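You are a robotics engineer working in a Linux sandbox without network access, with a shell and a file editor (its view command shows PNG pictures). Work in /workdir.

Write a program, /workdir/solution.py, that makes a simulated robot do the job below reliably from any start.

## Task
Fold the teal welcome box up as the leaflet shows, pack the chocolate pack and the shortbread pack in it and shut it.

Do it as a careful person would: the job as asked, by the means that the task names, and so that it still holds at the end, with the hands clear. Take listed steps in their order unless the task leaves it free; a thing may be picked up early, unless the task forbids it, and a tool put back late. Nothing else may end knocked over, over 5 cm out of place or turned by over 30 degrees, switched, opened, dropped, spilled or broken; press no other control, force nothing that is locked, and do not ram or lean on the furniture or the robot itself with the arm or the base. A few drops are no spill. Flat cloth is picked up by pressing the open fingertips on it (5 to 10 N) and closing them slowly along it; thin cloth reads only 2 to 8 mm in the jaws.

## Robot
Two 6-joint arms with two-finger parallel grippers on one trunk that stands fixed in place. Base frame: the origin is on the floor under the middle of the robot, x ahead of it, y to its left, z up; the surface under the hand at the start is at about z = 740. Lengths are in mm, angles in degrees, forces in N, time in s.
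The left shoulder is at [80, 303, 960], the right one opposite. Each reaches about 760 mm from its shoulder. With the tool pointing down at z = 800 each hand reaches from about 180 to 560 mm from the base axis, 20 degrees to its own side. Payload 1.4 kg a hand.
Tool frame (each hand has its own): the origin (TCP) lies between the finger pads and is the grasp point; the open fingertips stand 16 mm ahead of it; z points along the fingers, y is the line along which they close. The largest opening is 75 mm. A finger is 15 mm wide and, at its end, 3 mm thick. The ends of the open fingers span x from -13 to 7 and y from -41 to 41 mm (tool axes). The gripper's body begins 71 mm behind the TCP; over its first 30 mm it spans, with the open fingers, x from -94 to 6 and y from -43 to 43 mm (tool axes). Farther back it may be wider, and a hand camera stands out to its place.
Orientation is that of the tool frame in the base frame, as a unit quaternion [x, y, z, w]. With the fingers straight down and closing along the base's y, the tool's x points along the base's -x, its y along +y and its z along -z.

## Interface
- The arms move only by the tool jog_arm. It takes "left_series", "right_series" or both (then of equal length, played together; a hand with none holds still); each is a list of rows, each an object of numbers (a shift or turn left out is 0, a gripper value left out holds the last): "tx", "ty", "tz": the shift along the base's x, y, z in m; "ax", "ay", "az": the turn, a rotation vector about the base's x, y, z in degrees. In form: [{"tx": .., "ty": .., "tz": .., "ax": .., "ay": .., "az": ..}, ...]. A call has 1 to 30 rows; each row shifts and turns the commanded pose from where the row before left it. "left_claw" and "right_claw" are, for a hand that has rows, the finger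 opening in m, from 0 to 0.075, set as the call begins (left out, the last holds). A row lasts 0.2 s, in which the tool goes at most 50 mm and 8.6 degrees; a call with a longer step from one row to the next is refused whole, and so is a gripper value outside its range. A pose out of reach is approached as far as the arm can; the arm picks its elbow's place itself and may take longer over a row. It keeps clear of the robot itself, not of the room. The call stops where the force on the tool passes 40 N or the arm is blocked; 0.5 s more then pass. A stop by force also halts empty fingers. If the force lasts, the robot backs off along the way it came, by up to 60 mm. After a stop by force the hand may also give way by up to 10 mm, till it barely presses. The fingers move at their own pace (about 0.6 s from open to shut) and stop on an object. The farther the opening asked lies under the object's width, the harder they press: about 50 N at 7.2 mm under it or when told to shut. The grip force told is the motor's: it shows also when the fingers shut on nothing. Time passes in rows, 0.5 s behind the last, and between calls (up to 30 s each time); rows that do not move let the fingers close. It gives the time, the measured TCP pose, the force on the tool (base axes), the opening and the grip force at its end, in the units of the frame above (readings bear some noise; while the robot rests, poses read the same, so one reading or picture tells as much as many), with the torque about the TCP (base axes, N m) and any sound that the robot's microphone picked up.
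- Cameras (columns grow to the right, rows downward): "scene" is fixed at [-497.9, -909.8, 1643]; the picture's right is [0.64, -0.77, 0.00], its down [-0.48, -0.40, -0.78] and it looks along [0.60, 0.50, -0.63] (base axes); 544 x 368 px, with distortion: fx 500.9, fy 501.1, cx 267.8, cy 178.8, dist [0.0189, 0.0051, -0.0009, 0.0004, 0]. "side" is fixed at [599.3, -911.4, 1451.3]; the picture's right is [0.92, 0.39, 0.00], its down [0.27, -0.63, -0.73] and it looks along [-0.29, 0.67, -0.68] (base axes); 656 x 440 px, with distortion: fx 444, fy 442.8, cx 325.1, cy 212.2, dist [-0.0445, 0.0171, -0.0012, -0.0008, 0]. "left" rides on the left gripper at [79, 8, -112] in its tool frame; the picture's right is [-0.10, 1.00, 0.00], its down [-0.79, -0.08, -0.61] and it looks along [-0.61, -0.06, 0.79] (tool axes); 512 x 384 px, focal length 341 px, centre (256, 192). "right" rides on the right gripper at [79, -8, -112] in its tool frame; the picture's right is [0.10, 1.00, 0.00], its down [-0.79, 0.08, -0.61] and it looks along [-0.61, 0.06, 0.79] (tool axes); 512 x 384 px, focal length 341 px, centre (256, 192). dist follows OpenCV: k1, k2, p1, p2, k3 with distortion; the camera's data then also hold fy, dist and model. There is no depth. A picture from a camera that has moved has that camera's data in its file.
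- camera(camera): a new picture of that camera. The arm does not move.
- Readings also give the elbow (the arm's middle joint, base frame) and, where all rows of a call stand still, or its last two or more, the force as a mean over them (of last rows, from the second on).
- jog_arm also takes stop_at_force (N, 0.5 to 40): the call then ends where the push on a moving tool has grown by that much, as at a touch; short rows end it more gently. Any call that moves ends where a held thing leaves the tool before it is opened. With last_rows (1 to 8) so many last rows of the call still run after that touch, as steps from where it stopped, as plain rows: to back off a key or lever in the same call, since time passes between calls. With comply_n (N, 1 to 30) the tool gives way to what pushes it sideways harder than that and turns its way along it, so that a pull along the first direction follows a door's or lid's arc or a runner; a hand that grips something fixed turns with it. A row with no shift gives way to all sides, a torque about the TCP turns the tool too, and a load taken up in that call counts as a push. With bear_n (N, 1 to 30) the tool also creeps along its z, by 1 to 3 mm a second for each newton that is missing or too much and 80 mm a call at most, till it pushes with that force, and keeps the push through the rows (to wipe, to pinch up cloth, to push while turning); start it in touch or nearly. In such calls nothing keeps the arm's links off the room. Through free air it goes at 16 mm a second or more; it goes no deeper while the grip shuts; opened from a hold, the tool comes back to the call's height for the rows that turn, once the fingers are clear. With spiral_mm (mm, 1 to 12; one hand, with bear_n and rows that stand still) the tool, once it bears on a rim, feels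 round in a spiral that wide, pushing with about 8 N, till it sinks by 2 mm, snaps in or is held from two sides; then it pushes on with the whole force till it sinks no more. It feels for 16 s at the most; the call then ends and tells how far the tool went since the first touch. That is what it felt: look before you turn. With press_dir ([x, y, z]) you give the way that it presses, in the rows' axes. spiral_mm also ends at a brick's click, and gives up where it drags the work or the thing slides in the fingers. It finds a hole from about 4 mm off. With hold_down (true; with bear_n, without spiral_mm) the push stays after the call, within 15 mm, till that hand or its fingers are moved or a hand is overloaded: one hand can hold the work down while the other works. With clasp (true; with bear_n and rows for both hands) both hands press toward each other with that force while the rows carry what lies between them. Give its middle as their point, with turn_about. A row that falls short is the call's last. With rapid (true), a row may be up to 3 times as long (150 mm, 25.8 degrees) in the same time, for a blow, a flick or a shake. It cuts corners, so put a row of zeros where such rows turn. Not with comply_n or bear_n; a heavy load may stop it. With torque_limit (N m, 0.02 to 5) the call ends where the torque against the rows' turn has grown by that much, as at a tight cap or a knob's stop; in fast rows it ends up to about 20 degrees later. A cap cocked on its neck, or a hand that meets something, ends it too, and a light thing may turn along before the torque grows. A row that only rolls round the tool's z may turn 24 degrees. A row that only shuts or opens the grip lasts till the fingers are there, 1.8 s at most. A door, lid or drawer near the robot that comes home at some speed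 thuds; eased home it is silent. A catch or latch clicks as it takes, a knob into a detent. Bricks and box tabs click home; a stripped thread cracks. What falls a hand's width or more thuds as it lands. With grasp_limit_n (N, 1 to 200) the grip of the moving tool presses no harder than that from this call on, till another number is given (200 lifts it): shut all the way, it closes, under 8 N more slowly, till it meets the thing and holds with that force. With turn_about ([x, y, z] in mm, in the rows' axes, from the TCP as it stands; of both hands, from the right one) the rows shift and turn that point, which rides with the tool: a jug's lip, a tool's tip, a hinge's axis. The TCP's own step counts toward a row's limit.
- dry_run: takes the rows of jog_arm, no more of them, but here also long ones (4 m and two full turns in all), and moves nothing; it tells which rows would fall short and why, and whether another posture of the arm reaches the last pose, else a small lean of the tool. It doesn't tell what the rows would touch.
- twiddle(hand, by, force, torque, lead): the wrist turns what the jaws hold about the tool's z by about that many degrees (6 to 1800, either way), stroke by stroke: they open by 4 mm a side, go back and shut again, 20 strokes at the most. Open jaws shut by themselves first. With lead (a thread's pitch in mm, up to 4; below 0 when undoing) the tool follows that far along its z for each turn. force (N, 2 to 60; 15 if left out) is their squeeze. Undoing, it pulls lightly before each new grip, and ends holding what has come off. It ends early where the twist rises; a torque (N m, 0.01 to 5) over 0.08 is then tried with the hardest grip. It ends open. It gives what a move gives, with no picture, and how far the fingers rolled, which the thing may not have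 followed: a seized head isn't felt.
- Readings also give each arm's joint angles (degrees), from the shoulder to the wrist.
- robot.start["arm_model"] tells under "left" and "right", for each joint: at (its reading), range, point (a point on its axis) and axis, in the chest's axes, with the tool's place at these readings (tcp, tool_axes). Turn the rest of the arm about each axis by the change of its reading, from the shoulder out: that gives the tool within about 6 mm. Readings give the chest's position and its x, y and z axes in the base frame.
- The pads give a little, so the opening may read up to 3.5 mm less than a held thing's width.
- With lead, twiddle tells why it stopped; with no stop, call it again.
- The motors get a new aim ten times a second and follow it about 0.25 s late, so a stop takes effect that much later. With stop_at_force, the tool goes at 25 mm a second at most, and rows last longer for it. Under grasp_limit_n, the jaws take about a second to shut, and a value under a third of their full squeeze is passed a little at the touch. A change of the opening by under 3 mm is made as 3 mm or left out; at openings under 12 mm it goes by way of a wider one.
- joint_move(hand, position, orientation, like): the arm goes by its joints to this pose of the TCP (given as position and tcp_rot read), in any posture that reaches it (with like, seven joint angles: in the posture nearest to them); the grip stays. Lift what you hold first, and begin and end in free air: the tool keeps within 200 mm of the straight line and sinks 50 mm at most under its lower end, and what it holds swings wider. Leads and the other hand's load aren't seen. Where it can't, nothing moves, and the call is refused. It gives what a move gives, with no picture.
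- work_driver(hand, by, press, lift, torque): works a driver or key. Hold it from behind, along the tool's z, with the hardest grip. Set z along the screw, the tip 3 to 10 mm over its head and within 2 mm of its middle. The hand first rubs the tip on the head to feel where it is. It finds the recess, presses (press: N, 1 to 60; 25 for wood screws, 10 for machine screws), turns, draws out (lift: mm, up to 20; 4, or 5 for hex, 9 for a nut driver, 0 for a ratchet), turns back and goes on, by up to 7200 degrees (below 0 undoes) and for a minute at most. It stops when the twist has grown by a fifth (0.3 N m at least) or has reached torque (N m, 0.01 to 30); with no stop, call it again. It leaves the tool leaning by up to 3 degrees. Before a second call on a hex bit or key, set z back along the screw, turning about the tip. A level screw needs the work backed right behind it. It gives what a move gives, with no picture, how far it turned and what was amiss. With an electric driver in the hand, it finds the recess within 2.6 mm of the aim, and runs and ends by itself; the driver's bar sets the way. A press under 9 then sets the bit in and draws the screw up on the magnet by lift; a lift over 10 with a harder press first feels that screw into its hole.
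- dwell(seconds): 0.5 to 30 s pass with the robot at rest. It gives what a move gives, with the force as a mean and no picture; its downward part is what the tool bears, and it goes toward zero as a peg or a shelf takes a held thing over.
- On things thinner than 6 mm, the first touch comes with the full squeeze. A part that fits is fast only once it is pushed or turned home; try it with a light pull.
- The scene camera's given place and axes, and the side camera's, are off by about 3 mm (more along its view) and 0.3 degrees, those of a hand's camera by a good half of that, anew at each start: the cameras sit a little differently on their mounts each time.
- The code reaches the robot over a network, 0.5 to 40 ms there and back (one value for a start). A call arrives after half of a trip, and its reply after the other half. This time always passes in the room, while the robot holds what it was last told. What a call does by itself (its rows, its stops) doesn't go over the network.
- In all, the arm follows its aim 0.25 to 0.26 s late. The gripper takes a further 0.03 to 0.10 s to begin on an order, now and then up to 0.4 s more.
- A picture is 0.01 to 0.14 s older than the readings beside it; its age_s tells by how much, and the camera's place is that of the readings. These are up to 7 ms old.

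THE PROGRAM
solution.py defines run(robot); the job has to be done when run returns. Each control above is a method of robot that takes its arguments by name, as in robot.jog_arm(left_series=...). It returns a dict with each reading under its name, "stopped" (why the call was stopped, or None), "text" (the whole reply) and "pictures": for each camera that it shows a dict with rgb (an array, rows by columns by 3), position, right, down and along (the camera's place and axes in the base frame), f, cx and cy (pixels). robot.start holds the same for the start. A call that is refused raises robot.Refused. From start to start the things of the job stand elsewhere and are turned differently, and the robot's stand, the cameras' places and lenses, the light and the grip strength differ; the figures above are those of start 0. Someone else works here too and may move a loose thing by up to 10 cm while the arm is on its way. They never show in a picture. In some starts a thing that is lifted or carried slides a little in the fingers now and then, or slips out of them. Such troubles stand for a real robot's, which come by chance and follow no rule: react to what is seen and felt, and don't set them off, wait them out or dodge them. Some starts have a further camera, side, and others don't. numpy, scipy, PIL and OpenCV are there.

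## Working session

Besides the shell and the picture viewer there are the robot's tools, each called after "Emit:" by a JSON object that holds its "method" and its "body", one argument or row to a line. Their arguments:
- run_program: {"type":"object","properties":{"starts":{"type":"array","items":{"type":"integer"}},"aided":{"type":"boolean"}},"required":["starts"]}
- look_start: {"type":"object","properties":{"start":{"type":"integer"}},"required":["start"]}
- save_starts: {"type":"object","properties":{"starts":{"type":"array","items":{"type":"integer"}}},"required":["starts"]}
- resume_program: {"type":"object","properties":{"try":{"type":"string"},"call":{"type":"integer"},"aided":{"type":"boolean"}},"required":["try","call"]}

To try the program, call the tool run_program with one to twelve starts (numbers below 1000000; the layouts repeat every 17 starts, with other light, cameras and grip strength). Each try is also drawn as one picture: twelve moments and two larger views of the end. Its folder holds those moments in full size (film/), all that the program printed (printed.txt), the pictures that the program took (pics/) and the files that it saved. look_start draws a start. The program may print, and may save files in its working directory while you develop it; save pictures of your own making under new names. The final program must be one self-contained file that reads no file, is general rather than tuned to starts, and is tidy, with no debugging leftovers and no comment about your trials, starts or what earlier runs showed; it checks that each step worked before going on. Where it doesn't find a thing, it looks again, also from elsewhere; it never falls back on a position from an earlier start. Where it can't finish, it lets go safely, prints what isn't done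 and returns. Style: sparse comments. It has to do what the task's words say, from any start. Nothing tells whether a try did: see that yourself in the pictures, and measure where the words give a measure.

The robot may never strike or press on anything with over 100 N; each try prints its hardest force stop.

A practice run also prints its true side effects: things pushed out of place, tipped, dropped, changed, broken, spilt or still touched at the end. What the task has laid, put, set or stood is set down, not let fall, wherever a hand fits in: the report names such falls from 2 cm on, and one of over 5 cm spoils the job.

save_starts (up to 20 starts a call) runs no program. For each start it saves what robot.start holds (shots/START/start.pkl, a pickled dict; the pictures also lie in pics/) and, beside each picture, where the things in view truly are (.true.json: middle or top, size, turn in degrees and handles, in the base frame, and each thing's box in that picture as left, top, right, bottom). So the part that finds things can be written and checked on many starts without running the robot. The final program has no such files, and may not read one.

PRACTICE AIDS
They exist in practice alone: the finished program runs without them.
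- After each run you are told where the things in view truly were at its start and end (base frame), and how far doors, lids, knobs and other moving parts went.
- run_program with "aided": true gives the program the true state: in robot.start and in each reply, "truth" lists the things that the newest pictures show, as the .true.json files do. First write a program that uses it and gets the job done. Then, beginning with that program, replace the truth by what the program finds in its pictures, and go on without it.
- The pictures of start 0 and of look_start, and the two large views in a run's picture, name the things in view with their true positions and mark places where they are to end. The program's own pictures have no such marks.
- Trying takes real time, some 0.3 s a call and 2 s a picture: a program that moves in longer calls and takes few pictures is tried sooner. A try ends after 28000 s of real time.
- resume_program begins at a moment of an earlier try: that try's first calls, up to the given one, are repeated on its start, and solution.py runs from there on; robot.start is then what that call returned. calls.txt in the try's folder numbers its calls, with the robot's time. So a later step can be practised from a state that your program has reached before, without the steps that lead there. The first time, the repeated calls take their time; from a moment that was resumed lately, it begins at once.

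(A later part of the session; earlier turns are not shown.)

```bash
cd /workdir/dev; cat folds.py
```

```text
from job import *

# ---------------------------------------------------------------- moves

LENGTH = {'side': 49.2, 'front': 49.2, 'inner': 48.1, 'top': 54.8, 'flap': 40.8, 'wing': 40.8, 'front ear': 60.7, 'back ear': 56.7}
PLACES = {'side': (0, -35, 35), 'inner': (0, -15, 15), 'top': (0, -15, 15), 'flap': (0, -40, 40), 'wing': (222, 205, 240)}

FRONT = ['front', 'top', 'inner']


def kind(name):
    return name.strip('+-')


def carried_by(name):
    return [n for n, moved in zip(NAMES, MOVED_BY[:, CREASES.index(name)]) if moved]


def sets_to(angle):
    """Where a crease comes to rest after it has been held at an angle."""
    return max(0.65 * (angle - 11), 0)


def lowest_corner(R, ys):
    corners = np.array([(x, y, 16.0) for x in (-5, 6) for y in ys])
    return corners[(corners @ R[2]).argmin()]


def give(cell, hand, pose, push):
    """How far the arm yields to a push."""
    q = ik(hand, *pose)[0]
    return np.linalg.norm(jacobian(hand, q)[:3] @ cell.arms[hand].strain(q, push / 10)) * 10


def wrapped(angle, period=2 * np.pi):
    return (angle + period / 2) % period - period / 2


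class Hold:
    """Shut fingers pressing on a point; given a path of points, they take what they press on along it."""
    within = np.inf

    def __init__(self, cell, force, hand, path, turn, lean, spin):
        self.hand, self.push = hand, -force * UP
        ahead = bearing(hand, np.mean(path, 0))
        self.R = leaning(ahead + turn, lean, ahead + spin)
        self.tip = lowest_corner(self.R, (-3, 3))
        self.path = np.array(path) - self.R @ self.tip
        self.p = self.path[0]
        self.cost = give(cell, hand, (self.p, self.R), self.push) / 300

    def outline(self):
        return [(p, self.R, 0, self.push) for p in self.path[::4]] + [(self.p + 60 * UP, self.R, 0, 0 * UP)]

    def stance(self):
        return [(self.p, self.R)]


class Crease:
    """A panel's crease in the room, at one place along it."""

    def __init__(self, state, name, shift):
        parent, at, axis, _ = PANELS[name]
        R, t = panel_frame(state, parent)
        self.length = LENGTH.get(kind(name))
        self.origin = R @ [*np.add(at, np.abs(axis) * shift), 0] + t
        self.axis, self.normal = R @ [*axis, 0], R[:, 2]
        self.out = np.cross(self.normal, self.axis)

    def along(self, angle):
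        return self.out * np.cos(angle * RAD) + self.normal * np.sin(angle * RAD)


class Pinch(Crease):
    """One fingertip stands on the lying card behind a crease, while the other takes the panel's edge up and over."""
    push = -20 * UP

    def __init__(self, cell, name, rest, back, top, hand, flip, lean, shift):
        super().__init__(cell.belief.state, name, shift)
        self.hand, self.flip, self.rest, self.back, self.top = hand, flip, rest, back, top
        self.reach = self.length * np.cos(rest * RAD)
        self.rise = self.length * np.sin(self.rest * RAD) + 25
        self.wide = 75 if rest > 50 else self.reach + back + 3
        self.R = frame(-UP + np.tan(lean * RAD) * self.axis, -flip * self.out)
        self.corner, self.hug = lowest_corner(self.R, [0])[0], self.push - 5 * self.out
        self.foot = self.origin - back * self.out + HALF * UP
        self.cost = (abs(shift - PLACES[kind(name)][0]) / 1000 + abs(lean) / 200 - top / 60 +
                     give(cell, hand, self.pose(top, 50), self.push) / 350)

    def tip(self, width, outer=False):
        return np.array([self.corner, self.flip * (-width / 2 if outer else width / 2 + 3), 16])

    def tips(self, arm):
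        p, R = arm.pose()
        return np.array([self.tip(arm.width, outer) for outer in (False, True)]) @ R.T + p

    def step_to(self, arm):
        self.foot = self.foot + self.out * ((self.tips(arm)[0] - self.foot) @ self.out)

    def pose(self, roll, width, height=0.0):
        R = rot(self.axis * roll * RAD) @ self.R
        return self.foot + height * UP - R @ self.tip(width), R

    def edgewise(self, roll, width, gap, height):
        """The outer fingertip on the table at the panel's edge."""
        R = rot(self.axis * roll * RAD) @ self.R
        return self.origin + (self.reach + gap) * self.out + (height - HALF) * UP - R @ self.tip(width, True), R

    def holding(self, angle):
        """The roll and the opening at which the outer finger holds the panel at an angle."""
        roll = np.clip(angle - 80, 0, self.top)
        tilt = (angle - roll) * RAD
        if tilt < np.pi / 2:
            return roll, self.back * np.cos(roll * RAD) + self.length * np.cos(tilt) - 3
        return roll, (self.back * np.sin(angle * RAD) + HALF * (1 + np.cos(angle * RAD))) / np.sin(tilt) - 3

    def outline(self):
        return [(*self.pose(roll, width, height), width, self.push * (height == 0))
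                for roll, width, height in ((0, self.wide, self.rise), (-3, self.wide, 0), (self.top, self.wide, 0),
                                            (self.top, self.wide - 15 if self.rest < 50 else 12, 0))]


class Grip:
    """A panel held by its faces and taken through shapes of the box. A stage is a shape (degrees by crease, or a place),
    a lift in N that leads the hand on the way there, and the seconds for which the shape is held."""
    opening, thickness, squeeze = 30, 3.0, 0

    def __init__(self, cell, name, hand, flip, lean, shift, radius, stages, cost, held=None):
        self.name, self.hand, self.stages, self.cost = name, hand, stages, cost
        if name == 'front':
            self.opening, self.thickness, self.squeeze = 36, 9.7, 3
        at, axis = (np.array([*part, 0.0]) for part in PANELS[name][1:3])
        out = np.cross(UP, axis)
        self.R = frame(-out * np.cos(lean * RAD) + axis * np.sin(lean * RAD), flip * UP)
        self.tip = np.array([6.0 if self.R[:, 0] @ out < 0 else -5.0, 0, 16])
        self.p = at + np.abs(axis) * shift + radius * out + (self.thickness / 2 - HALF) * UP - self.R @ self.tip
        self.states, self.held = [cell.belief.state], held or len(stages)
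        for shape, _, _ in stages:
            self.states.append(shaped(self.states[-1], shape))
        del self.states[0]

    def pose(self, state, back=0.0):
        R, t = panel_frame(state, self.name)
        return R @ (self.p - back * self.R[:, 2]) + t, R @ self.R

    def steps(self, k, degrees=6.0):
        a, b = self.states[k - 1:k + 1]
        far = np.linalg.norm(self.pose(a)[0] - self.pose(b)[0]) / 2.5
        return np.linspace(a, b, int(max(np.abs(b - a)[2:].max() / RAD, far) / degrees) + 2)[1:]

    def approach(self):
        return [self.pose(self.states[0], back) for back in (45, 0)]

    def outline(self, shared=False):
        states = [state for k in range(1, self.held if shared else len(self.states)) for state in self.steps(k, 36)]
        return [(*pose, self.opening, 0 * UP) for pose in self.approach()] + [(*self.pose(state), 3, 0 * UP) for state in states] + [
            (*self.pose(self.states[-1], 45), 30, 0 * UP)] * (not shared or self.held == len(self.states))


class Prop(Grip):
    """A grip on the finished front wall that keeps the tray down: by a push near the wall, and by the wall's lean beyond it."""

    def __init__(self, cell, flip, lean, shift):
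        super().__init__(cell, 'front', 'left', flip, lean, shift, 24, [({}, 0, 0)] * 2, abs(lean) / 200 + abs(shift) / 500)
        self.bearing = (*self.pose(shaped(self.states[0], {'front': 94})), -8 * UP)

    def stance(self):
        return [self.pose(self.states[0])]


class Scoop(Grip, Crease):
    """A grip on a panel that lies low: one finger goes behind its edge, and it rights itself between the closing fingers."""
    opening = 66

    def __init__(self, cell, name, rest, hand, flip, lean, shift, stages, cost, held=None):
        Crease.__init__(self, shaped(cell.belief.state, stages[0][0]), name, shift)
        self.rest, self.low = rest, stages[0][0][name]
        room = self.edge(rest)[2] - TABLE - 3 * self.along(self.low + 90)[2] - 1
        self.depth = min(room / max(self.along(self.low)[2], 0.1), 0.42 * self.length, 18)
        self.gap = np.clip(room - self.depth, 8, 15)
        super().__init__(cell, name, hand, flip, lean, shift, self.length - self.depth, stages, cost, held)

    def edge(self, angle):
        return self.origin + self.along(angle) * self.length - self.along(angle + 90) * HALF

    def behind(self, angle, width, depth, gap=0.0):
        R = self.pose(self.states[0])[1]
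        return self.edge(angle) - depth * self.along(self.low) + (width / 2 - gap) * self.along(self.low + 90) - R @ self.tip, R

    def approach(self):
        return [self.behind(self.rest, self.opening, depth, self.gap) for depth in (-25, -4, self.depth + 1)]


# ---------------------------------------------------------------- folding


class Folder(Cell):
    def wait(self, seconds):
        self.take(self.robot.dwell(seconds=seconds))

    def presses(self, hand, paths, force, leans=(20, 40), skip=()):
        return self.choose([Hold(self, force, hand, path, turn, lean, spin) for path in paths
                            for turn in (-60, -30, 0, 30, 60) for lean in leans for spin in (90, 180, 270)], skip)

    def weights(self, hand, spots, force):
        """Ways to hold the card down at one of these spots."""
        return self.presses(hand, [[self.spot(x, y, 2 * HALF)] for x, y in spots], force)

    def match(self, moves, skip, holds=None, room=20):
        """The best move, the hold of the other hand that goes with it, and how well they fit."""
        moves = self.choose(moves(), skip)[:14]
        if not moves or holds is None:
            return (moves[0], None, moves[0].fit) if moves else (None, None, 0.0)
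        holds, best, merit = holds(), (None, None, 0.0), -np.inf
        for move in moves:
            space = self.beside(move)
            for hold in holds:
                if min(move.fit, hold.fit) - move.cost - hold.cost > merit:
                    fit = min(move.fit, hold.fit, *((space.gaps(space.arm.solve(*pose)[0], 0)[1] - room) / 25 for pose in hold.stance()))
                    if fit > 0 and fit - move.cost - hold.cost > merit:
                        best, merit = (move, hold, fit), fit - move.cost - hold.cost
        return best

    def plan(self, purpose, moves, skip, holds=None, room=20):
        """Choose a move and set the other hand to its hold, or out of the way. The box is moved where nothing fits."""
        move, hold, _ = self.match(moves, skip, holds, room)
        if move is None:
            here, fits = self.belief.place.copy(), []
            places = self.places(here)[1:25]
            for place in places:
                self.belief.place[:] = place
                fits.append(self.match(moves, skip, holds, room)[2])
                if fits[-1] > 0.3:
                    break
            self.belief.place[:] = here
            self.note('arranged', None, np.round(fits, 2))
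            if any(fits):
                self.shift(places[np.argmax(fits)])
                move, hold, _ = self.match(moves, skip, holds, room)
        if move is None:
            raise Trouble(f'no hand can {purpose}')
        print(purpose)
        self.note(purpose, None, move.options, hold and hold.options, round(move.fit, 2))
        self.park(move.hand if hold else OTHER[move.hand])
        if hold:
            self.hold(hold)
        return move, hold

    def places(self, wish):
        """Places to which the box can be slid, those nearest to the wish first."""
        here = self.belief.place
        local = box_cloud(np.zeros(3), self.belief.angles)[::3]
        things = cKDTree(np.vstack([self.fixtures] + [surface(pack.corners(), 6) for pack in self.loose().values()]))

        def gap(place):
            return min(things.query(local @ rz(place[2]).T + [*place[:2], 0], distance_upper_bound=30)[0].min(), 30)
        steps = [np.array([x, y, turn]) for x in range(-60, 61, 20) for y in range(-60, 61, 30) for turn in range(-30, 31, 10)]
        places, least = [], min(gap(here) - 6, 6)
        for step in sorted(steps, key=lambda step: np.linalg.norm(step / [20, 30, 10])):
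            way = np.r_[wish[:2] - here[:2], wrapped(wish[2] - here[2])] + step * [1, 1, RAD]
            base = OUTLINES[0] @ rz((here + way)[2]).T
            if (here + way)[0] + base[:, 0].min() > self.rim[0] - 5 and gap(here + way) > 12 and all(gap(here + way * t) > least for t in (0.2, 0.4, 0.6, 0.8)):
                places.append(here + way)
                if len(places) == 25:
                    break
        return places

    def loose(self):
        """The packs that are not in the box."""
        return {name: pack for name, pack in self.packs.items() if np.abs(self.in_box(pack.centre)[:2]).max() > 80}

    def bring(self, x, y, yaw):
        """Slide the box as near to a place as there is room."""
        for _ in range(4):
            places = self.places(np.array([x, y, yaw * RAD]))
            if not places:
                raise Trouble('there is no room for the box')
            if (np.abs(places[0] - self.belief.place) < [9, 18, 5 * RAD]).all() or not self.shift(places[0]):
                return

    def shift(self, place):
        """Slide the box toward a place, by a wall that stands or else under both hands; tell whether there was a way."""
        walls = [name for name in ('side+', 'side-') if self.belief.angle(name) > 65]
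        goals = [self.belief.place + share * (place - self.belief.place) for share in (1, 0.5, 0.25)]
        flat = max(self.belief.angle(name) for name in FRONT + ['back', 'flap']) < 12
        return any(self.tow(walls, goal, 0.25) or flat and self.drag(goal) for goal in goals) or any(self.tow(walls, goal, 0) for goal in goals)

    def tow(self, walls, place, least):
        def grips():
            return [grip for grip in self.choose([
                Grip(self, name, hand, flip, lean, shift, 25, [({}, 0, 0), ({'place': place}, 0, 0)], abs(lean) / 200 + abs(shift) / 300)
                for name in walls for hand in SIGN for flip in (1, -1) for lean in range(-45, 46, 15) for shift in (-30, 0, 30)], NAMES) if grip.fit > least]
        if not grips():
            return False
        self.locate(self.work('move the box', grips, NAMES))
        return True

    def drag(self, place):
        """The fingertips press far apart, and that one harder which has the longer way."""
        places = np.linspace(self.belief.place, place, 9)
        paths = {y: np.array([rz(at[2]) @ [0, y, 0] + [*at[:2], TABLE + 2 * HALF] for at in places]) for y in (-160, -106, -50, 106, 200, 303)}
        ways = {y: np.linalg.norm(path[-1] - path[0]) + 1 for y, path in paths.items()}
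        holds = {hand: [] for hand in SIGN}
        for y, path in paths.items():
            hand = 'left' if y < 0 else 'right'
            for hold in self.presses(hand, [path], 5 + 6 * ways[y] / max(ways.values()), (10, 25, 40))[:5]:
                hold.cost -= abs(y) / 400
                holds[hand].append(hold)
        for pair in sorted(((a, b) for a in holds['left'] for b in holds['right']), key=lambda pair: sum(hold.cost - hold.fit for hold in pair)):
            postures = [[self.arms[hold.hand].solve(p, hold.R)[0] for p in hold.path[::4]] for hold in pair]
            if all(self.space('left', (), [(b, 0)]).gaps(a, 0)[1] > 25 for a, b in zip(*postures)):
                self.note('drag', None, [(hold.options, self.in_box(hold.p)[1].round(), round(hold.push[2]), round(hold.fit, 2)) for hold in pair])
                self.park('right')
                self.slide(pair)
                self.belief.place[:] = place
                self.belief.loosen(6, 3)
                self.park('right')
                self.locate('left')
                return True
        return False

    def slide(self, holds):
        """Press on something and take it along the holds' paths."""
        for hold in holds:
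            self.hold(hold)
        starts = [self.arms[hold.hand].pose()[0] for hold in holds]
        ways = [hold.path[-1] - hold.p for hold in holds]
        forces = {hold.hand: hold.push - 0.35 * hold.push[2] * way / (np.linalg.norm(way) + 5) for hold, way in zip(holds, ways)}
        steps = np.linspace(0, 8, int(np.abs(ways).max() / 10) + 3)
        self.follow({hold.hand: [(np.array([np.interp(t, range(9), part) for part in hold.path.T]), hold.R) for t in steps] for hold in holds}, force=forces)
        extra = np.zeros((len(holds), 3))
        for _ in range(4):
            short = (np.add(starts, ways) - [self.arms[hold.hand].pose()[0] for hold in holds]) * [1, 1, 0]
            self.note(' short', None, *short[:, :2])
            if np.abs(short).max() < 4:
                break
            extra += np.clip(short, -20, 20)
            self.follow({hold.hand: [(hold.path[-1] + more, hold.R)] * 2 for hold, more in zip(holds, extra)}, force=forces)
        for hold in holds:
            hold.p = np.r_[self.arms[hold.hand].pose()[0][:2], hold.p[2]]
        self.follow({hold.hand: [(hold.p, hold.R, hold.push)] * 2 for hold in holds})
        for hold in holds:
            self.unhold(hold)

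    def hold(self, hold):
        hand = self.holder = hold.hand
        if isinstance(hold, Prop):
            if not self.seize(hold):
                self.release(hold, hold.states[0])
                raise Trouble(f'the {hold.name} was missed')
            return self.follow({hand: [hold.bearing]}, rest=2)
        self.travel(hand, hold.p + 30 * UP, hold.R, 0)
        self.land(hand, hold.p, hold.R, hold.tip, within=hold.within)
        self.bear(hold)

    def bear(self, hold):
        self.follow({hold.hand: [(hold.p - UP, hold.R, share * hold.push) for share in (0.25, 0.5, 0.75, 1)]}, point=hold.tip)

    def unhold(self, hold):
        if isinstance(hold, Prop):
            self.follow({hold.hand: hold.stance() * 2})
            return self.release(hold, hold.states[0])
        self.follow({hold.hand: [(hold.p, hold.R, share * hold.push) for share in (0.6, 0.3, 0)] +
                     [(hold.p + height * UP, hold.R) for height in (10, 25, 45, 60)]}, point=hold.tip)

    def pinch_for(self, name, rest, back, tops):
        def pinches():
            options = [Pinch(self, name, rest, back, top, hand, flip, lean, shift) for hand in SIGN for flip in (1, -1)
                       for top in tops for lean in (-35, -25, -12, 12, 25, 35) for shift in PLACES[kind(name)]]
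            return [pinch for pinch in options if (pinch.foot + (pinch.wide if rest < 50 else 0) * pinch.out)[0] > self.rim[0] + 4]
        return self.plan(f'bend the {name}', pinches, carried_by(name))[0]

    def stand(self, pinch, rolls, width, claw=None, share=1.0, rest=0):
        """Roll and open the hand about its standing fingertip."""
        self.follow({pinch.hand: [pinch.pose(roll, width, -1) for roll in rolls]}, claw and {pinch.hand: claw},
                    {pinch.hand: share * pinch.push}, rest, pinch.tip(width))

    def anchor(self, pinch):
        hand, width = pinch.hand, pinch.wide
        self.travel(hand, *pinch.outline()[0][:3])
        self.land(hand, *pinch.pose(2, width), pinch.tip(width), care=np.outer(pinch.out, pinch.out))
        self.stand(pinch, [2], width, share=0.5)
        self.stand(pinch, [2], width)
        if self.arms[hand].force[2] < 19:
            pinch.push = pinch.push * min(21 / max(self.arms[hand].force[2], 1), 1.35)
            self.stand(pinch, [2], width)

    def leave(self, pinch, roll, width):
        hand, now = pinch.hand, self.arms[pinch.hand].width
        for w in ramp(now, width, 14):
            self.stand(pinch, [roll], w, w, 0.6)
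        self.stand(pinch, [roll], width, share=0.25)
        self.follow({hand: [pinch.pose(roll * (1 - k / 8), width, 12 * k) for k in range(1, 7)]})

    def nip(self, pinch):
        """Stand the outer fingertip on the table at the panel's edge, and roll till the inner one bears and the jaws bite."""
        hand, arm, claw, roll = pinch.hand, self.arms[pinch.hand], pinch.wide, -5.0

        def bear(load=1.0):
            point = pinch.tip(claw, True) + min(arm.grip / 10, 1) * (pinch.tip(claw) - pinch.tip(claw, True))
            self.follow({hand: [pinch.edgewise(roll, claw, 2, -1)] * 2}, {hand: claw}, {hand: load * pinch.hug}, 0, point)
            self.note(f' bear {roll:.1f}', pinch)
            return pinch.tips(arm).mean(0) @ pinch.out
        self.travel(hand, *pinch.edgewise(roll, claw, 4, pinch.rise), claw)
        self.land(hand, *pinch.edgewise(roll, claw, 4, 0), pinch.tip(claw, True), care=np.outer(pinch.out, pinch.out))
        before = [bear(load) for load in (0.4, 0.75, 1)][-1]
        while roll < 7 and claw > pinch.reach - 4 and arm.grip < 11:
            claw -= 3.1
            after = bear()
            if after > before and arm.grip < 11:
                roll, claw = roll + 0.8, claw + 3.1 * (arm.grip < 2)
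                after = bear()
            before = after
        return claw, roll

    def pry(self, name, rest):
        """Pinch a lying panel between its edge and its crease, and roll it up till it keeps a bend."""
        pinch = self.pinch_for(name, max(rest, 0), 10, (24, 32, 40, 48))
        hand, arm = pinch.hand, self.arms[pinch.hand]
        claw, roll = self.nip(pinch)
        pinch.step_to(arm)
        with suppress(Slip):
            for ahead in range(16, pinch.top + 1, 4):
                if arm.grip < 1:
                    break
                self.follow({hand: [pinch.pose(step, arm.width, -1) for step in ramp(roll, ahead, 2.5)]},
                            force={hand: pinch.hug}, rest=0, point=pinch.tip(arm.width))
                roll = ahead
                self.note(f' roll {roll:.0f}', pinch)
                if arm.grip < 7.5 and (pinch.origin - pinch.tips(arm)[0]) @ pinch.out > 3:
                    claw -= 3.1
                    self.grip(hand, claw, 1)
                    self.note(' closed', pinch)
        self.wait(7 if arm.grip > 1 else 0.5)
        self.note(' held', pinch)
        pinch.step_to(arm)
        self.leave(pinch, roll, pinch.wide + 3)
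        self.belief.expect(name, sets_to(pinch.rest + roll), 10)
        return self.check(hand, name)

    def seize(self, grip):
        hand, (first, *others) = grip.hand, grip.approach()
        self.travel(hand, *first, grip.opening)
        for pose, step in zip(others, (7, 4)):
            self.go(hand, *pose, step)
        if isinstance(grip, Scoop):
            width = min(grip.depth * np.tan((grip.low - grip.rest) * RAD) + 18, 56) if grip.rest < grip.low else 30
            self.follow({hand: [grip.behind(grip.rest, width, grip.depth + 1, 3)]}, {hand: width})
            self.follow({hand: [grip.behind(a, 3, grip.depth + 2) for a in np.linspace(grip.rest, grip.low, 3)]}, {hand: 0}, rest=2)
        else:
            self.grip(hand, grip.squeeze, 2)
        self.note('shut', hand, self.arms[hand].grip)
        self.squeezes += grip.name == 'front'
        return 0.4 * grip.thickness < self.arms[hand].width < grip.thickness + 2.5

    def release(self, grip, state):
        self.grip(grip.hand, self.arms[grip.hand].width + 28)
        self.go(grip.hand, *grip.pose(state, 45), 12)

    def work(self, purpose, grips, skip, holds=None):
        """Carry out the best of the grips, with the other hand in one of the holds."""
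        grip, hold = self.plan(purpose, grips, skip, holds)
        hand, state = grip.hand, grip.states[0]
        for k, (shape, lift, seconds) in list(enumerate(grip.stages))[1:] if self.seize(grip) else ():
            if k == grip.held:
                self.unhold(hold)
                self.park(hold.hand)
                hold = None
            lead = next(iter(shape)) if lift else 'base'
            self.follow({hand: [(*grip.pose(state), lift * panel_frame(state, lead)[0][:, 2]) for state in grip.steps(k)]})
            state = grip.states[k]
            self.note(f'stage {k}', hand)
            if seconds:
                self.wait(seconds)
        self.release(grip, state)
        if hold:
            self.unhold(hold)
        if state is not grip.states[0]:
            self.belief.assume(state)
        return hand

    def turn_up(self, name):
        """Take a side by its faces and hold it over till the crease has set."""
        rest = self.belief.angle(name)
        hand = self.work(f'take hold of the {name}', lambda: [
            Scoop(self, name, rest, hand, flip, lean, shift, [({name: low}, 0, 0), ({name: high}, 0, 9), ({name: sets_to(high) + 4}, 0, 0)],
                  0.03 * bool(shift) + abs(lean) / 200 + (low - high) / 60)
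            for hand in SIGN for flip in (1, -1) for low in (65, 72, 80) for high in (110, 120, 130, 140)
            for lean in range(-45, 46, 15) for shift in PLACES[kind(name)]], carried_by(name))
        return self.check(hand, name)

    def press_over(self, name, goal, back):
        """Close the fingers on a standing panel till it lies over at an angle, and hold it there till the crease has set."""
        rest = self.belief.angle(name)
        pinch = self.pinch_for(name, rest, back, (24, 30, 36))
        self.anchor(pinch)
        arm, claw, roll = self.arms[pinch.hand], pinch.wide, 2
        for angle in np.r_[rest, np.linspace(90, goal + 8, 7)]:
            before, (roll, width) = roll, pinch.holding(angle)
            claw = min(width, claw - 3.1)
            self.stand(pinch, ramp(before, roll, 3), claw)
            self.grip(pinch.hand, claw, 1)
            self.note(f' over {angle:.0f}' * bool(angle > goal - 5), pinch)
            if angle > goal - 15 and arm.grip > 3:
                break
        self.wait(10)
        self.leave(pinch, roll, 70)
        self.belief.expect(name, sets_to(goal), 10)
        return self.check(pinch.hand, name)

    def crease(self, name, goal, back):
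        """The next step in working a panel up from the table and over toward the goal angle."""
        angle = self.belief.angle(name)
        if angle < 22:
            self.pry(name, angle)
        elif angle < 48:
            self.turn_up(name)
        else:
            self.press_over(name, goal, back)
```

```bash
cd /workdir/dev; cat arm.py; cat harness.py xb.py x21.py build.sh
```

```text
from kin import *
from contextlib import suppress
from functools import lru_cache

# ---------------------------------------------------------------- arms

RAD = np.pi / 180
UP = np.array([0, 0, 1.0])
# Calibration: joint zeros, base shift, base tilt, sag, backlash, link lengths, camera shift and turn.
CAL_MEAN = np.r_[np.zeros(11), np.array([0.05, 0, 0.5, 0.5]) * RAD, np.full(6, -0.1 * RAD), np.zeros(10)]
CAL_SD = np.r_[np.array([2, 1.5, 1.5, 3.5, 3.5, 3.5]) * RAD, 10, 10, 10, 0.5 * RAD, 0.5 * RAD,
               np.array([0.12, 0.12, 0.6, 0.6]) * RAD, np.full(6, 0.08 * RAD), 1.5, 1.5, 1.5, 1.5,
               1.2, 1.2, 1.2, np.full(3, 0.2 * RAD)]
STIFF = np.array([80, 80, 80, 10, 10, 10.0])
# How far each joint trails its command: by friction, by friction under load, at rest, and by sag under load.
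TRAIL_MEAN = np.array([[0.45, 1.55, 0.9, 1.15, 1.2, 0.8], [0, 0.3, 0, 0, 0, 0], [0, -0.2, 0.3, -0.15, 0, 0], [0] * 6]).T * RAD
TRAIL_SD = np.array([[0.15, 0.3, 0.25, 0.3, 0.3, 0.25], [0.01, 0.2, 0.05, 0.1, 0.05, 0.05],
                     [0.05, 0.5, 0.6, 0.3, 0.1, 0.1], [0.01, 0.3, 0.2, 0.3, 0.15, 0.15]]).T * RAD
LOAD_MID, LOAD_SPAN = np.array([0, 7.5, 4.6, 0.3, 0, 0]), np.array([1, 4, 1, 0.6, 0.4, 0.4])


JITTER = np.array([0.08, 0.1, 0.2, 0.12, 0.1, 0.1]) * RAD
JOINT_SETS = [np.array([k >> j & 1 for j in range(6)], bool) for k in range(1, 64)]


def gravity(hand, q):
    return joint_loads(hand, tuple(q))


@lru_cache(8)
def joint_loads(hand, q):
    o, axes, _, R = chain(hand, q)
    centres = np.array([(o[1] + o[2]) / 2, (o[2] + o[3]) / 2, (o[3] + o[4]) / 2,
                        o[4] + 20 * R[:, 2], o[4] + 75 * R[:, 2]])
    weight = np.array([14.4, 9.6, 4.6, 3.9, 6.9]) / 1000
    lever = [weight[max(j - 1, 0):] @ (centres[max(j - 1, 0):] - o[j]) for j in range(6)]
    return np.array([a[1] * m[0] - a[0] * m[1] for a, m in zip(axes, lever)])


def jacobian(hand, q, point=(0, 0, 0)):
    o, axes, p, R = chain(hand, q)
    return np.vstack([np.cross(axes, p + R @ point - o).T, axes.T])


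def real_fk(hand, q, cal, way=0.0):
    """The true tool pose at the motor readings q, the joints having last moved in the sense of way."""
    load = gravity(hand, q)
    q = q + cal[:6] + cal[15:21] * way
    q[1:5] += cal[11:15] * load[1:5]
    R = rx(cal[9]) @ ry(cal[10]) @ rz(q[0])
    p = np.array([60, 300 * SIGN[hand], 960]) + cal[6:9] + 20 * R[:, 0]
    R = R @ ry(q[1])
    p = p + (264 + cal[21]) * R[:, 2]
    R = R @ ry(q[2])
    p = p + R @ [245 + cal[22], 0, 60]
    R = R @ ry(q[3])
    p = p + (74 + cal[23]) * R[:, 0]
    R = R @ rz(q[4]) @ rx(q[5])
    return p + R @ [166.3 + cal[24], 0, -44], R @ TOOL0


def finger_points(width, side):
    """Convex pieces of one finger, in the tool frame."""
    levels = [(16, -5, 3), (0, -20, 6.5), (-40, -57, 20), (-58, -94, 27), (-72, -94, 27)]
    rings = [[(x, side * (width / 2 + y), z) for x in (6.5, x0) for y in (0, thick)] for z, x0, thick in levels]
    return [np.array(a + b, float) for a, b in zip(rings, rings[1:])]


def cuboid(lo, hi):
    return np.array([(x, y, z) for x in (lo[0], hi[0]) for y in (lo[1], hi[1]) for z in (lo[2], hi[2])], float)


def hand_pieces(width):
    half = max(45, width / 2 + 27)
    return finger_points(width, 1) + finger_points(width, -1) + [
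        cuboid((-94, -half, -101), (7, half, -60)), cuboid((-80, -32, -200), (-13, 32, -101)),
        cuboid((-15, -14, -131), (75, 14, -117)), cuboid((72, -24, -142), (106, 24, -106))]


def arm_links(hand, q):
    """The ends of the links and of the wrist's motor, all about 42 mm in radius."""
    o, axes, _, _ = chain(hand, q)
    knee = o[2] + rz(q[0]) @ ry(q[1] + q[2]) @ [55, 0, 58]
    return np.array([(o[1], o[2]), (o[2], knee), (knee, o[3]), (o[3], o[4]), (o[4], o[4] + 76 * axes[4])])


def arm_spine(hand, q):
    return np.vstack([np.linspace(a, b, int(np.linalg.norm(b - a) / 36) + 2)[1:] for a, b in arm_links(hand, q)])


class Arm:
    def __init__(self, hand, start):
        self.hand = hand
        self.cal = CAL_MEAN.copy()
        self.trail, self.trail_var = TRAIL_MEAN.copy(), np.array([np.diag(sd ** 2) for sd in TRAIL_SD])
        self.cmd = read_pose(start, hand)
        self.synced = True
        self.read(start)
        self.aim, self.push = self.q.copy(), np.zeros(6)
        p, R = self.cmd
        cam = start['pictures'][hand]
        self.mount = (R.T @ (cam['position'] - p), R.T @ camera_axes(cam))

    def read(self, reply):
        self.q = ik(self.hand, *read_pose(reply, self.hand))[0]
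        self.width, self.grip = reply[self.hand + '_width'], reply[self.hand + '_grip_force']
        self.force = np.array(reply[self.hand + '_wrist_force'])
        self.behind = ik(self.hand, *self.cmd)[0] - self.q
        lag, sag = self.band(self.q)
        self.way = np.clip((self.behind - sag) / (0.3 * lag), -1, 1)

    def band(self, q):
        """Half the width and the middle of the band of commands that leave each joint standing at q."""
        load = (gravity(self.hand, q) - LOAD_MID) / LOAD_SPAN
        return self.trail[:, 0] + self.trail[:, 1] * load, self.trail[:, 2] + self.trail[:, 3] * load

    def learn(self, moved):
        """Refine the bands after a free move that ended with these joint steps."""
        load = (gravity(self.hand, self.q) - LOAD_MID) / LOAD_SPAN
        for j in np.flatnonzero(np.abs(moved) > 0.7 * RAD):
            h = np.array([self.push[j], self.push[j] * load[j], 1, load[j]])
            gain = self.trail_var[j] @ h / (h @ self.trail_var[j] @ h + (0.25 * RAD) ** 2)
            self.trail[j] += gain * np.clip(self.behind[j] - h @ self.trail[j], -RAD, RAD)
            self.trail_var[j] += np.diag([1, 0, 4, 0]) * (0.02 * RAD) ** 2 - np.outer(gain, h @ self.trail_var[j])

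    def pose(self):
        return real_fk(self.hand, self.q, self.cal, self.way)

    def camera(self, cal):
        p, R = real_fk(self.hand, self.q, cal, self.way)
        return p + R @ (self.mount[0] + cal[25:28]), R @ rot(cal[28:31]) @ self.mount[1]

    def solve(self, p, R):
        """Motor angles that bring the true tool to this pose, and their margin."""
        pn, Rn = np.array(p, float), R
        for _ in range(4):
            q = ik(self.hand, pn, Rn)[0]
            pt, Rt = real_fk(self.hand, q, self.cal)
            pn, Rn = pn + p - pt, R @ Rt.T @ Rn
        return ik(self.hand, pn, Rn)

    def strain(self, q, force, point=(0, 0, 16)):
        """How far the joints' commands must lead for a push, kept short of what counts as a blocked arm."""
        lead = jacobian(self.hand, q, point)[:3].T @ force / 1000 / STIFF
        far = np.linalg.norm(jacobian(self.hand, q)[:3] @ lead)
        return lead / max(1, far / 108, (far - 2.6 * np.linalg.norm(force)) / 55)

    def command(self, q, force=None, point=(0, 0, 16)):
        """The command that leads the joints to q against their friction, with a push of the tool's point on top."""
        self.push = np.clip(self.push + (q - self.aim) / (0.08 * RAD), -1, 1)
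        self.aim = q
        strain = np.zeros(6)
        if force is not None:
            strain = self.strain(q, force, point)
            if force[2] < -2:
                self.push[1] = 1
        lag, sag = self.band(q)
        return np.clip(q + strain + lag * self.push + sag, Q_LO + 0.02, Q_HI - 0.02)

    def row(self, q):
        p, R = fk(self.hand, q)
        step = np.r_[(p - self.cmd[0]) / 1000, np.degrees(rotvec(R @ self.cmd[1].T))]
        self.cmd = (p, R)
        return step


def claw_value(width):
    return float(np.clip(width, 0, 75)) / 1000


def camera_axes(cam):
    return Rot.from_matrix(np.c_[cam['right'], cam['down'], cam['along']]).as_matrix()


def between(a, b, t):
    return a[0] + (np.asarray(b[0], float) - a[0]) * t, rot(rotvec(b[1] @ a[1].T) * t) @ a[1]


def line(a, b, step=25.0, turn=5.0):
    """Poses from a (left out) to b, at most step mm and turn degrees apart."""
    n = max(np.linalg.norm(np.subtract(b[0], a[0])) / step, np.linalg.norm(rotvec(b[1] @ a[1].T)) / RAD / turn, 1)
    n = int(np.ceil(n))
    return [between(a, b, (k + 1) / n) for k in range(n)]


def ramp(a, b, step):
    """Values from a (left out) to b, at most step apart."""
    return np.linspace(a, b, int(abs(b - a) / step) + 2)[1:]


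class Trouble(Exception):
    pass


class Slip(Trouble):
    pass


class Rig:
    """Both arms, moved by true tool poses."""

    def __init__(self, robot):
        self.robot = robot
        self.arms = {h: Arm(h, robot.start) for h in SIGN}
        self.heard = ''

    def take(self, reply):
        for arm in self.arms.values():
            if arm.hand + '_position' in reply:
                arm.read(reply)
            if reply.get('stopped'):
                arm.synced = False
        self.heard += ' '.join(s for s in reply['text'].split('\n') if 'heard' in s)
        if reply.get('stopped'):
            raise (Slip if 'left the tool' in reply['stopped'] else Trouble)(reply['stopped'].split(';')[0])
        return reply

    def sync(self, arm):
        p, R = fk(arm.hand, arm.q)
        arm.cmd, arm.synced = (p, R), True
        arm.aim, arm.push = arm.q.copy(), np.zeros(6)
        with suppress(self.robot.Refused):
            self.take(self.robot.joint_move(hand=arm.hand, position=p.tolist(), orientation=Rot.from_matrix(R).as_quat().tolist()))

    def play(self, commands, claws=None, rest=1, **options):
        """Send joint commands, a list for each hand; those of two hands are played together."""
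        n = max(len(c) for c in commands.values())
        steps = {h: [] for h in commands}
        for k in range(n):
            new = {h: self.arms[h].row(c[min(k, len(c) - 1)]) for h, c in commands.items()}
            parts = int(np.ceil(max(max(np.linalg.norm(s[:3]) / 0.048, np.linalg.norm(s[3:]) / 8.4, 1e-9)
                                    for s in new.values())))
            for h, s in new.items():
                steps[h] += [s / parts] * parts
        for h in steps:
            steps[h] += [np.zeros(6)] * rest
        for k in range(0, len(next(iter(steps.values()))), 30):
            args = {h + '_series': [dict(zip(('tx', 'ty', 'tz', 'ax', 'ay', 'az'), map(float, s))) for s in rows[k:k + 30]]
                    for h, rows in steps.items()}
            args.update({h + '_claw': claw_value(w) for h, w in (claws or {}).items()})
            reply = self.take(self.robot.jog_arm(**args, **options))
            if 'out of reach' in reply['text']:
                for h in commands:
                    self.arms[h].synced = False
                return False
        return True

    def follow(self, paths, claws=None, force=None, rest=1, point=(0, 0, 16), **options):
        """Lead the hands through true poses, one each row."""
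        commands = {}
        for h, path in paths.items():
            arm = self.arms[h]
            if not arm.synced:
                self.sync(arm)
            commands[h] = [arm.command(arm.solve(*pose[:2])[0], pose[2] if len(pose) > 2 else (force or {}).get(h), point)
                           for pose in path]
        return self.play(commands, claws, rest, **options)

    def target(self, hand):
        arm = self.arms[hand]
        return real_fk(hand, arm.aim if arm.synced else arm.q, arm.cal)

    def go(self, hand, p, R, step=25.0, turn=5.0, claw=None, force=None, rest=1, **options):
        return self.follow({hand: line(self.target(hand), (p, R), step, turn)}, None if claw is None else {hand: claw},
                           {hand: force}, rest, **options)

    def grip(self, hand, width, rows=3, **options):
        return self.take(self.robot.jog_arm(**{hand + '_series': [{'tx': 0.0}] * rows, hand + '_claw': claw_value(width)}, **options))

    def land(self, hand, p, R, point, rise=12.0, within=1.8, care=np.diag([1.0, 1, 0])):
        """Set a point of the hand down, and again with a correction while the readings put it beside its place."""
        shift = np.zeros(3)
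        for k in range(5):
            self.go(hand, p + shift + rise * UP, R, 12, rest=0)
            self.go(hand, p + shift - 3 * UP, R, 5)
            at, axes = self.arms[hand].pose()
            error = care @ (p + R @ point - at - axes @ point)
            if np.linalg.norm(error) < within + 0.3 * k:
                break
            shift += 0.85 * error
        return error

    def settle(self, hand, p, R, within=1.0, tries=5, point=(0, 0, 16), lever=25):
        """Bring a point of a free hand to its place by the readings, with the joints that answer best."""
        arm = self.arms[hand]
        goal = p + R @ point
        for k in range(tries + 1):
            at, axes = arm.pose()
            error = np.r_[goal - at - axes @ point, lever * rotvec(R @ axes.T)]
            if np.linalg.norm(error) < within or k == tries:
                return np.linalg.norm(error)
            J = jacobian(hand, arm.q, point) * np.repeat([1, lever], 3)[:, None]
            lag, sag = arm.band(arm.q)
            taut = (arm.behind - sag) / lag
            reach = np.linalg.norm(J[:3], axis=0)
            best = (np.inf, None)
            for use in JOINT_SETS:
                step = np.zeros(6)
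                step[use] = np.linalg.solve(J[:, use].T @ J[:, use] + 100 * np.eye(use.sum()), J[:, use].T @ error)
                doubt = JITTER * reach * np.where(taut * np.sign(step) > 0.6, 1, 1.6) * use
                cost = ((J @ step - error) ** 2).sum() + (doubt ** 2).sum()
                best = min(best, (cost, step), key=lambda b: b[0])
            step, now = best[1], arm.q + arm.behind
            fresh = arm.q + step + sag + 0.9 * lag * np.sign(step)
            nudge = np.where(taut * np.sign(step) > 0.8, now + step, fresh)
            arm.aim, arm.push = arm.q + step, np.where(step != 0, np.sign(step), np.clip(taut, -1, 1))
            self.play({hand: [np.where(step != 0, nudge, now)]})


import pickle as _pk, copy as _cp, os as _os
np.set_printoptions(precision=1, suppress=True, linewidth=200)
_LOG = open('log.txt', 'w'); MOCK = bool(_os.environ.get('MOCK'))
def log(*a):
    __import__('builtins').print(*a, file=_LOG, flush=True)
class Spy:
    def __init__(self, robot, n=0):
        self._r, self.n, self.start, self.Refused = robot, n, robot.start, robot.Refused
        self.truth, self.trace, self.job, self.t, self.loud, self.said = {}, [], None, 0, 0, {}
        self.note(robot.start)
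    def note(self, r):
        for t in r.get('truth') or []:
            self.truth[t['name'].replace('teal welcome ', '')] = t
    def __getattr__(self, name):
        f = getattr(self._r, name)
        def call(**k):
            r = f(**k); self.n += 1; self.note(r); self.t = r.get('time', self.t)
            extra = [l for l in r['text'].split('\n') if l and not l.startswith(('stops so far', 'time', 'left_', 'right_', 'chest', 'right joints', 'left joints', 'taken', 'stops so far'))]
            if extra:
                self.loud = getattr(self, 'loud', 0) + 1 if 'out of reach' in extra[0] else 0
                if self.loud < 4: log('   !', self.n, name, ' | '.join(extra).replace('out of reach, approached as far as the arm can', 'short')[:260])
            self.trace.append((self.n, name, k, {a: b for a, b in r.items() if a != 'pictures'}, {h: (a.cmd, a.push.copy(), a.synced) for h, a in self.job.arms.items()} if self.job else None))
            return r
        return call
    SHORT = {'right side': 'side+', 'left side': 'side-', 'right front ear': 'front ear+', 'left front ear': 'front ear-', 'right back ear': 'back ear+', 'left back ear': 'back ear-', 'front wall': 'front', 'wall top': 'top', 'inner wall': 'inner', 'back wall': 'back', 'lid': 'lid', 'lid flap': 'flap', 'right lid wing': 'wing+', 'left lid wing': 'wing-'}
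    def angles(self):
        return {s: self.truth['box ' + n]['now'] for n, s in self.SHORT.items() if 'box ' + n in self.truth}
    def pack_error(self, name, pack):
        t = self.truth.get(name + ' pack')
        if not t or not pack: return '-'
        return f"err {(pack.centre - t['centre']).round(0)} {(pack.yaw / RAD - t['yaw'] + 90) % 180 - 90:.0f} true {t['centre']} y{t['yaw']:.0f} t{t['tilt']}"
    def tell(self):
        b = self.truth.get('box')
        if not b: return ''
        return f"T {b['centre'][0]:.0f},{b['centre'][1]:.0f} y{b['yaw']:.0f} " + (f"z{b['centre'][2]:.0f} t{b['tilt']} " if b['tilt'] or b['centre'][2] > 743 else '') + self.news()
    def news(self):
        out = {k: v for k, v in self.angles().items() if abs(v - self.said.get(k, 0)) > 1.6}; self.said.update(out)
        return ' '.join(f"{k.replace('ront ','').replace('ack ','')}={v:.0f}" for k, v in out.items())
def save(job, tag, say=True):
    d = {'arms': {h: dict(a.__dict__) for h, a in job.arms.items()}, 'x': job.belief.x, 'P': job.belief.P, 'n': job.robot.n, 'truth': job.robot.truth,
         'job': {k: v for k, v in job.__dict__.items() if k not in ('arms', 'belief', 'robot', 'packs', 'done', 'stop_if')}, 'packs': {n: dict(p.__dict__) for n, p in job.packs.items()}}
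    _pk.dump(d, open(f'ck_{tag}.pkl', 'wb'))
    if say: log('== checkpoint', tag, 'call', job.robot.n, 't', job.robot.t)
def load(cls, robot, path):
    d = _pk.load(open(path, 'rb')); job = cls.__new__(cls); job.__dict__.update(d['job'])
    job.robot = Spy(robot, d['n']); job.robot.truth = {**d['truth'], **job.robot.truth}; job.robot.job = job; job.arms = {}
    for h, a in d['arms'].items():
        job.arms[h] = Arm.__new__(Arm); job.arms[h].__dict__.update({k: v for k, v in a.items() if not hasattr(Arm, k)})
    job.packs = {}
    for n, p in d.get('packs', {}).items(): job.packs[n] = Pack.__new__(Pack); job.packs[n].__dict__.update(p)
    job.holder = None; job.pressings = getattr(job, 'pressings', 0); job.creased = getattr(job, 'creased', set()); job.squeezes = getattr(job, 'squeezes', 0); job.rim = getattr(job, 'rim', np.array([150, 500.])); job.belief = Belief(job.arms, job.packs); job.belief.x, job.belief.P = d['x'], d['P']; job.belief.calibrate()
    if MOCK: robot.adopt(job)
    return job
def finish(job):
    _pk.dump(job.robot.trace, open('trace.pkl', 'wb'))

_look = Cell.look
def _logged_look(self, name, *sweep):
    if MOCK: return 1
    pic = self.picture(name)
    _pk.dump((name, pic, {h: dict(a.__dict__) for h, a in self.arms.items()}, self.belief.x.copy(), self.belief.P.copy(), dict(self.robot.truth)), open(f'v{self.robot.n:03d}.pkl', 'wb'))
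    share = self.belief.update(name, pic, *sweep)
    log('look', self.robot.n, name, round(share, 2), self.belief.place[:2], round(self.belief.place[2] / RAD, 1), 'err', ' '.join(f"{k.replace('ront ','').replace('ack ','')}{self.belief.angle(k) - v:+.0f}" for k, v in self.robot.angles().items() if abs(self.belief.angle(k) - v) > 2.5), '|', self.robot.tell())
    return share
Cell.look = _logged_look
def snap(self, name):
    if MOCK: return
    pic = self.picture(name)
    _pk.dump((name, pic, {h: dict(a.__dict__) for h, a in self.arms.items()}, self.belief.x.copy(), self.belief.P.copy(), dict(self.robot.truth)), open(f'v{self.robot.n:03d}.pkl', 'wb'))
Cell.snap = snap
def _note(self, tag, P=None, *more):
    s = ''
    if not tag: return
    if hasattr(P, 'foot'):
        A = self.arms[P.hand]; t = P.tips(A) - P.origin
        s = f"in {t[0] @ P.out:.1f} {t[0][2]:.1f} out {t[1] @ P.out:.1f} {t[1][2]:.1f} w {A.width} g {A.grip} F {A.force[2]:.0f}"
    elif isinstance(P, str):
        A = self.arms[P]; p, R = A.pose(); s = f'tip {self.in_box(p + 16 * R[:, 2])} w {A.width}'
    log(self.robot.n, tag, s, *more, self.robot.tell())
Cell.note = _note
def tell_angles(J, guess={}):
    for n, a in (guess if MOCK else J.robot.angles()).items(): J.belief.expect(n, a, 1.5)
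_check = Cell.check
def _told_check(J, hand, name, spread=10.0):
    if MOCK: J.survey(hand); return J.belief.angle(name)
    n = J.robot.n; _check(J, hand, name, spread)
    log('   seen', name, round(J.belief.angle(name)), 'true', round(J.robot.angles().get(name, -99)), 'in', J.robot.n - n)
    return J.belief.angle(name)
Cell.check = _told_check
def begin(robot):
    robot = Spy(robot); J = Job(robot); robot.job = J
    return J
def resume(robot, path):
    J = load(Job, robot, '/workdir/runs/' + path)
    for a in J.arms.values():
        if not MOCK and a.hand + '_position' in robot.start: a.read(robot.start)
    return J
def guarded(J, f):
    import traceback, time
    t = time.process_time()
    try: f()
    except (Trouble, Loop) as e: log('END', e)
    except Exception: log(traceback.format_exc())
    finally: log('cpu', round(time.process_time() - t), 'calls', J.robot.n, 'time', J.robot.t); finish(J)

def _wrap(cls):
    init = cls.__init__
    def new(self, *a, **k):
        init(self, *a, **k)
        self.options = tuple(round(v, 2) if isinstance(v, float) else v for v in a if isinstance(v, (int, float, str)))
    cls.__init__ = new
for _c in (Hold, Pinch, Grip, Prop, Scoop, Roll, Lay, Pin, Shut, Carry, Rake): _wrap(_c)
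class Loop(Exception): pass
def _repeats(J, panel):
    d = J.__dict__.setdefault('done', {}); d[panel] = d.get(panel, 0) + 1
    if d[panel] > 18: log('LOOP', panel); raise Loop
    if getattr(J, 'stop_if', None) and J.stop_if(): raise Loop
Job.repeats = _repeats
print = lambda *a: None
def run(robot):
    J = begin(robot)
    def f():
        J.prepare(); save(J, 'cal'); J.finish(); J.withdraw()
    guarded(J, f)
#!/bin/bash
# usage: build.sh files...
cd /workdir/dev
cat kin.py arm.py box.py see.py table.py plan.py job.py folds.py ears.py front.py lid.py shut.py packs.py main.py "$@" | grep -vE '^from (kin|arm|box|see|job|plan|folds|ears|front|lid|packs|shut|table|main) import \*' > ../solution.py
python3 -m py_compile ../solution.py && rm -rf ../__pycache__
```

```bash
cd /workdir/runs/102_start8501; awk '$2>1800 && $2<2150' calls.txt | awk '{printf "%s:%s:%s ", $1,$2,substr($4,1,5)}'; echo; cat printed.txt | tail -50 | head -12; ls; ls pics | tail -12
```

```text
905:1801.8:jog_a 906:1801.8:camer 907:1808.0:jog_a 908:1813.2:jog_a 909:1814.7:jog_a 910:1816.2:jog_a 911:1817.0:jog_a 912:1817.8:jog_a 913:1818.5:jog_a 914:1819.4:jog_a 915:1820.9:jog_a 916:1821.8:jog_a 917:1823.1:jog_a 918:1824.4:jog_a 919:1825.7:jog_a 920:1826.5:jog_a 921:1827.4:jog_a 922:1828.8:jog_a 923:1829.6:jog_a 924:1831.0:jog_a 925:1831.7:jog_a 926:1833.3:jog_a 927:1834.0:joint 928:1835.4:jog_a 929:1838.3:jog_a 930:1843.9:jog_a 931:1844.6:joint 932:1847.8:jog_a 933:1847.8:camer 934:1850.7:jog_a 935:1850.7:camer 936:1854.7:jog_a 937:1854.7:camer 938:1857.8:jog_a 939:1857.8:camer 940:1862.6:jog_a 941:1862.6:camer 942:1869.2:jog_a 943:1873.2:jog_a 944:1875.3:jog_a 945:1876.4:jog_a 946:1877.5:jog_a 947:1879.2:jog_a 948:1880.8:jog_a 949:1884.4:jog_a 950:1884.4:camer 951:1889.9:jog_a 952:1895.1:jog_a 953:1896.7:jog_a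 954:1898.2:jog_a 955:1898.9:jog_a 956:1899.6:jog_a 957:1900.4:jog_a 958:1901.3:jog_a 959:1902.6:jog_a 960:1903.6:jog_a 961:1904.9:jog_a 962:1905.6:jog_a 963:1906.9:jog_a 964:1908.1:jog_a 965:1909.0:jog_a 966:1910.0:jog_a 967:1910.7:jog_a 968:1912.3:jog_a 969:1913.0:joint 970:1914.3:jog_a 971:1917.1:jog_a 972:1922.7:jog_a 973:1923.4:joint 974:1926.4:jog_a 975:1926.4:camer 976:1930.0:jog_a 977:1930.0:camer 978:1933.6:jog_a 979:1933.6:camer 980:1937.9:jog_a 981:1937.9:camer 982:1943.5:jog_a 983:1943.5:camer 984:1952.0:jog_a 985:1956.6:jog_a 986:1959.0:jog_a 987:1960.1:jog_a 988:1961.2:jog_a 989:1962.5:jog_a 990:1964.0:jog_a 991:1966.9:jog_a 992:1966.9:camer 993:1973.3:jog_a 994:1978.5:jog_a 995:1980.0:jog_a 996:1981.5:jog_a 997:1982.2:jog_a 998:1982.9:jog_a 999:1983.6:jog_a 1000:1984.5:jog_a 1001:1985.9:jog_a 1002:1986.6:jog_a 1003:1988.0:jog_a 1004:1989.2:jog_a 1005:1990.5:jog_a 1006:1991.8:jog_a 1007:1992.7:jog_a 1008:1993.6:jog_a 1009:1994.3:jog_a 1010:1995.7:jog_a 1011:1996.5:jog_a 1012:1998.4:jog_a 1013:1999.1:joint 1014:2000.4:jog_a 1015:2003.2:jog_a 1016:2008.7:jog_a 1017:2009.4:joint 1018:2012.6:jog_a 1019:2012.6:camer 1020:2015.9:jog_a 1021:2015.9:camer 1022:2018.7:jog_a 1023:2018.7:camer 1024:2022.2:jog_a 1025:2022.2:camer 1026:2026.9:jog_a 1027:2026.9:camer 1028:2033.2:jog_a 1029:2036.8:jog_a 1030:2039.0:jog_a 1031:2040.1:jog_a 1032:2041.2:jog_a 1033:2042.5:jog_a 1034:2044.0:jog_a 1035:2047.4:jog_a 1036:2047.4:camer 1037:2052.9:jog_a 1038:2058.1:jog_a 1039:2059.6:jog_a 1040:2061.1:jog_a 1041:2061.8:jog_a 1042:2062.6:jog_a 1043:2063.3:jog_a 1044:2064.2:jog_a 1045:2065.5:jog_a 1046:2066.2:jog_a 1047:2067.5:jog_a 1048:2068.8:jog_a 1049:2070.1:jog_a 1050:2071.3:jog_a 1051:2072.2:jog_a 1052:2073.1:jog_a 1053:2073.8:jog_a 1054:2075.3:jog_a 1055:2076.1:jog_a 1056:2078.0:jog_a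 1057:2078.7:joint 1058:2080.1:jog_a 1059:2082.8:jog_a 1060:2088.4:jog_a 1061:2089.1:joint 1062:2092.2:jog_a 1063:2092.2:camer 1064:2095.1:jog_a 1065:2095.1:camer 1066:2098.2:jog_a 1067:2098.3:camer 1068:2101.8:jog_a 1069:2101.8:camer 1070:2106.9:jog_a 1071:2106.9:camer 1072:2113.3:jog_a 1073:2117.9:jog_a 1074:2120.0:jog_a 1075:2121.1:jog_a 1076:2122.2:jog_a 1077:2123.6:jog_a 1078:2125.1:jog_a 1079:2129.7:jog_a 1080:2129.7:camer 1081:2134.5:jog_a 1082:2139.7:jog_a 1083:2141.2:jog_a 1084:2142.7:jog_a 1085:2143.4:jog_a 1086:2144.1:jog_a 1087:2144.8:jog_a 1088:2145.8:jog_a 1089:2147.1:jog_a 1090:2147.8:jog_a 1091:2149.1:jog_a 
move the box
turn the wing-
lay the lid down
move the box
bend the wing-
trouble: stopped in row 1 (right hand): the arm was blocked (hand on something outside)
move the box
bend the wing-
trouble: stopped in row 1 (right hand): the arm was blocked (hand on something outside)
move the box
bend the wing-
trouble: stopped in row 1 (right hand): the arm was blocked (hand on something outside)
calls.txt
film
film.png
pics
printed.txt
solution.py
956_left.json
956_left.png
958_left.json
958_left.png
960_right.json
960_right.png
970_left.json
970_left.png
997_left.json
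997_left.png
999_left.json
999_left.png
```

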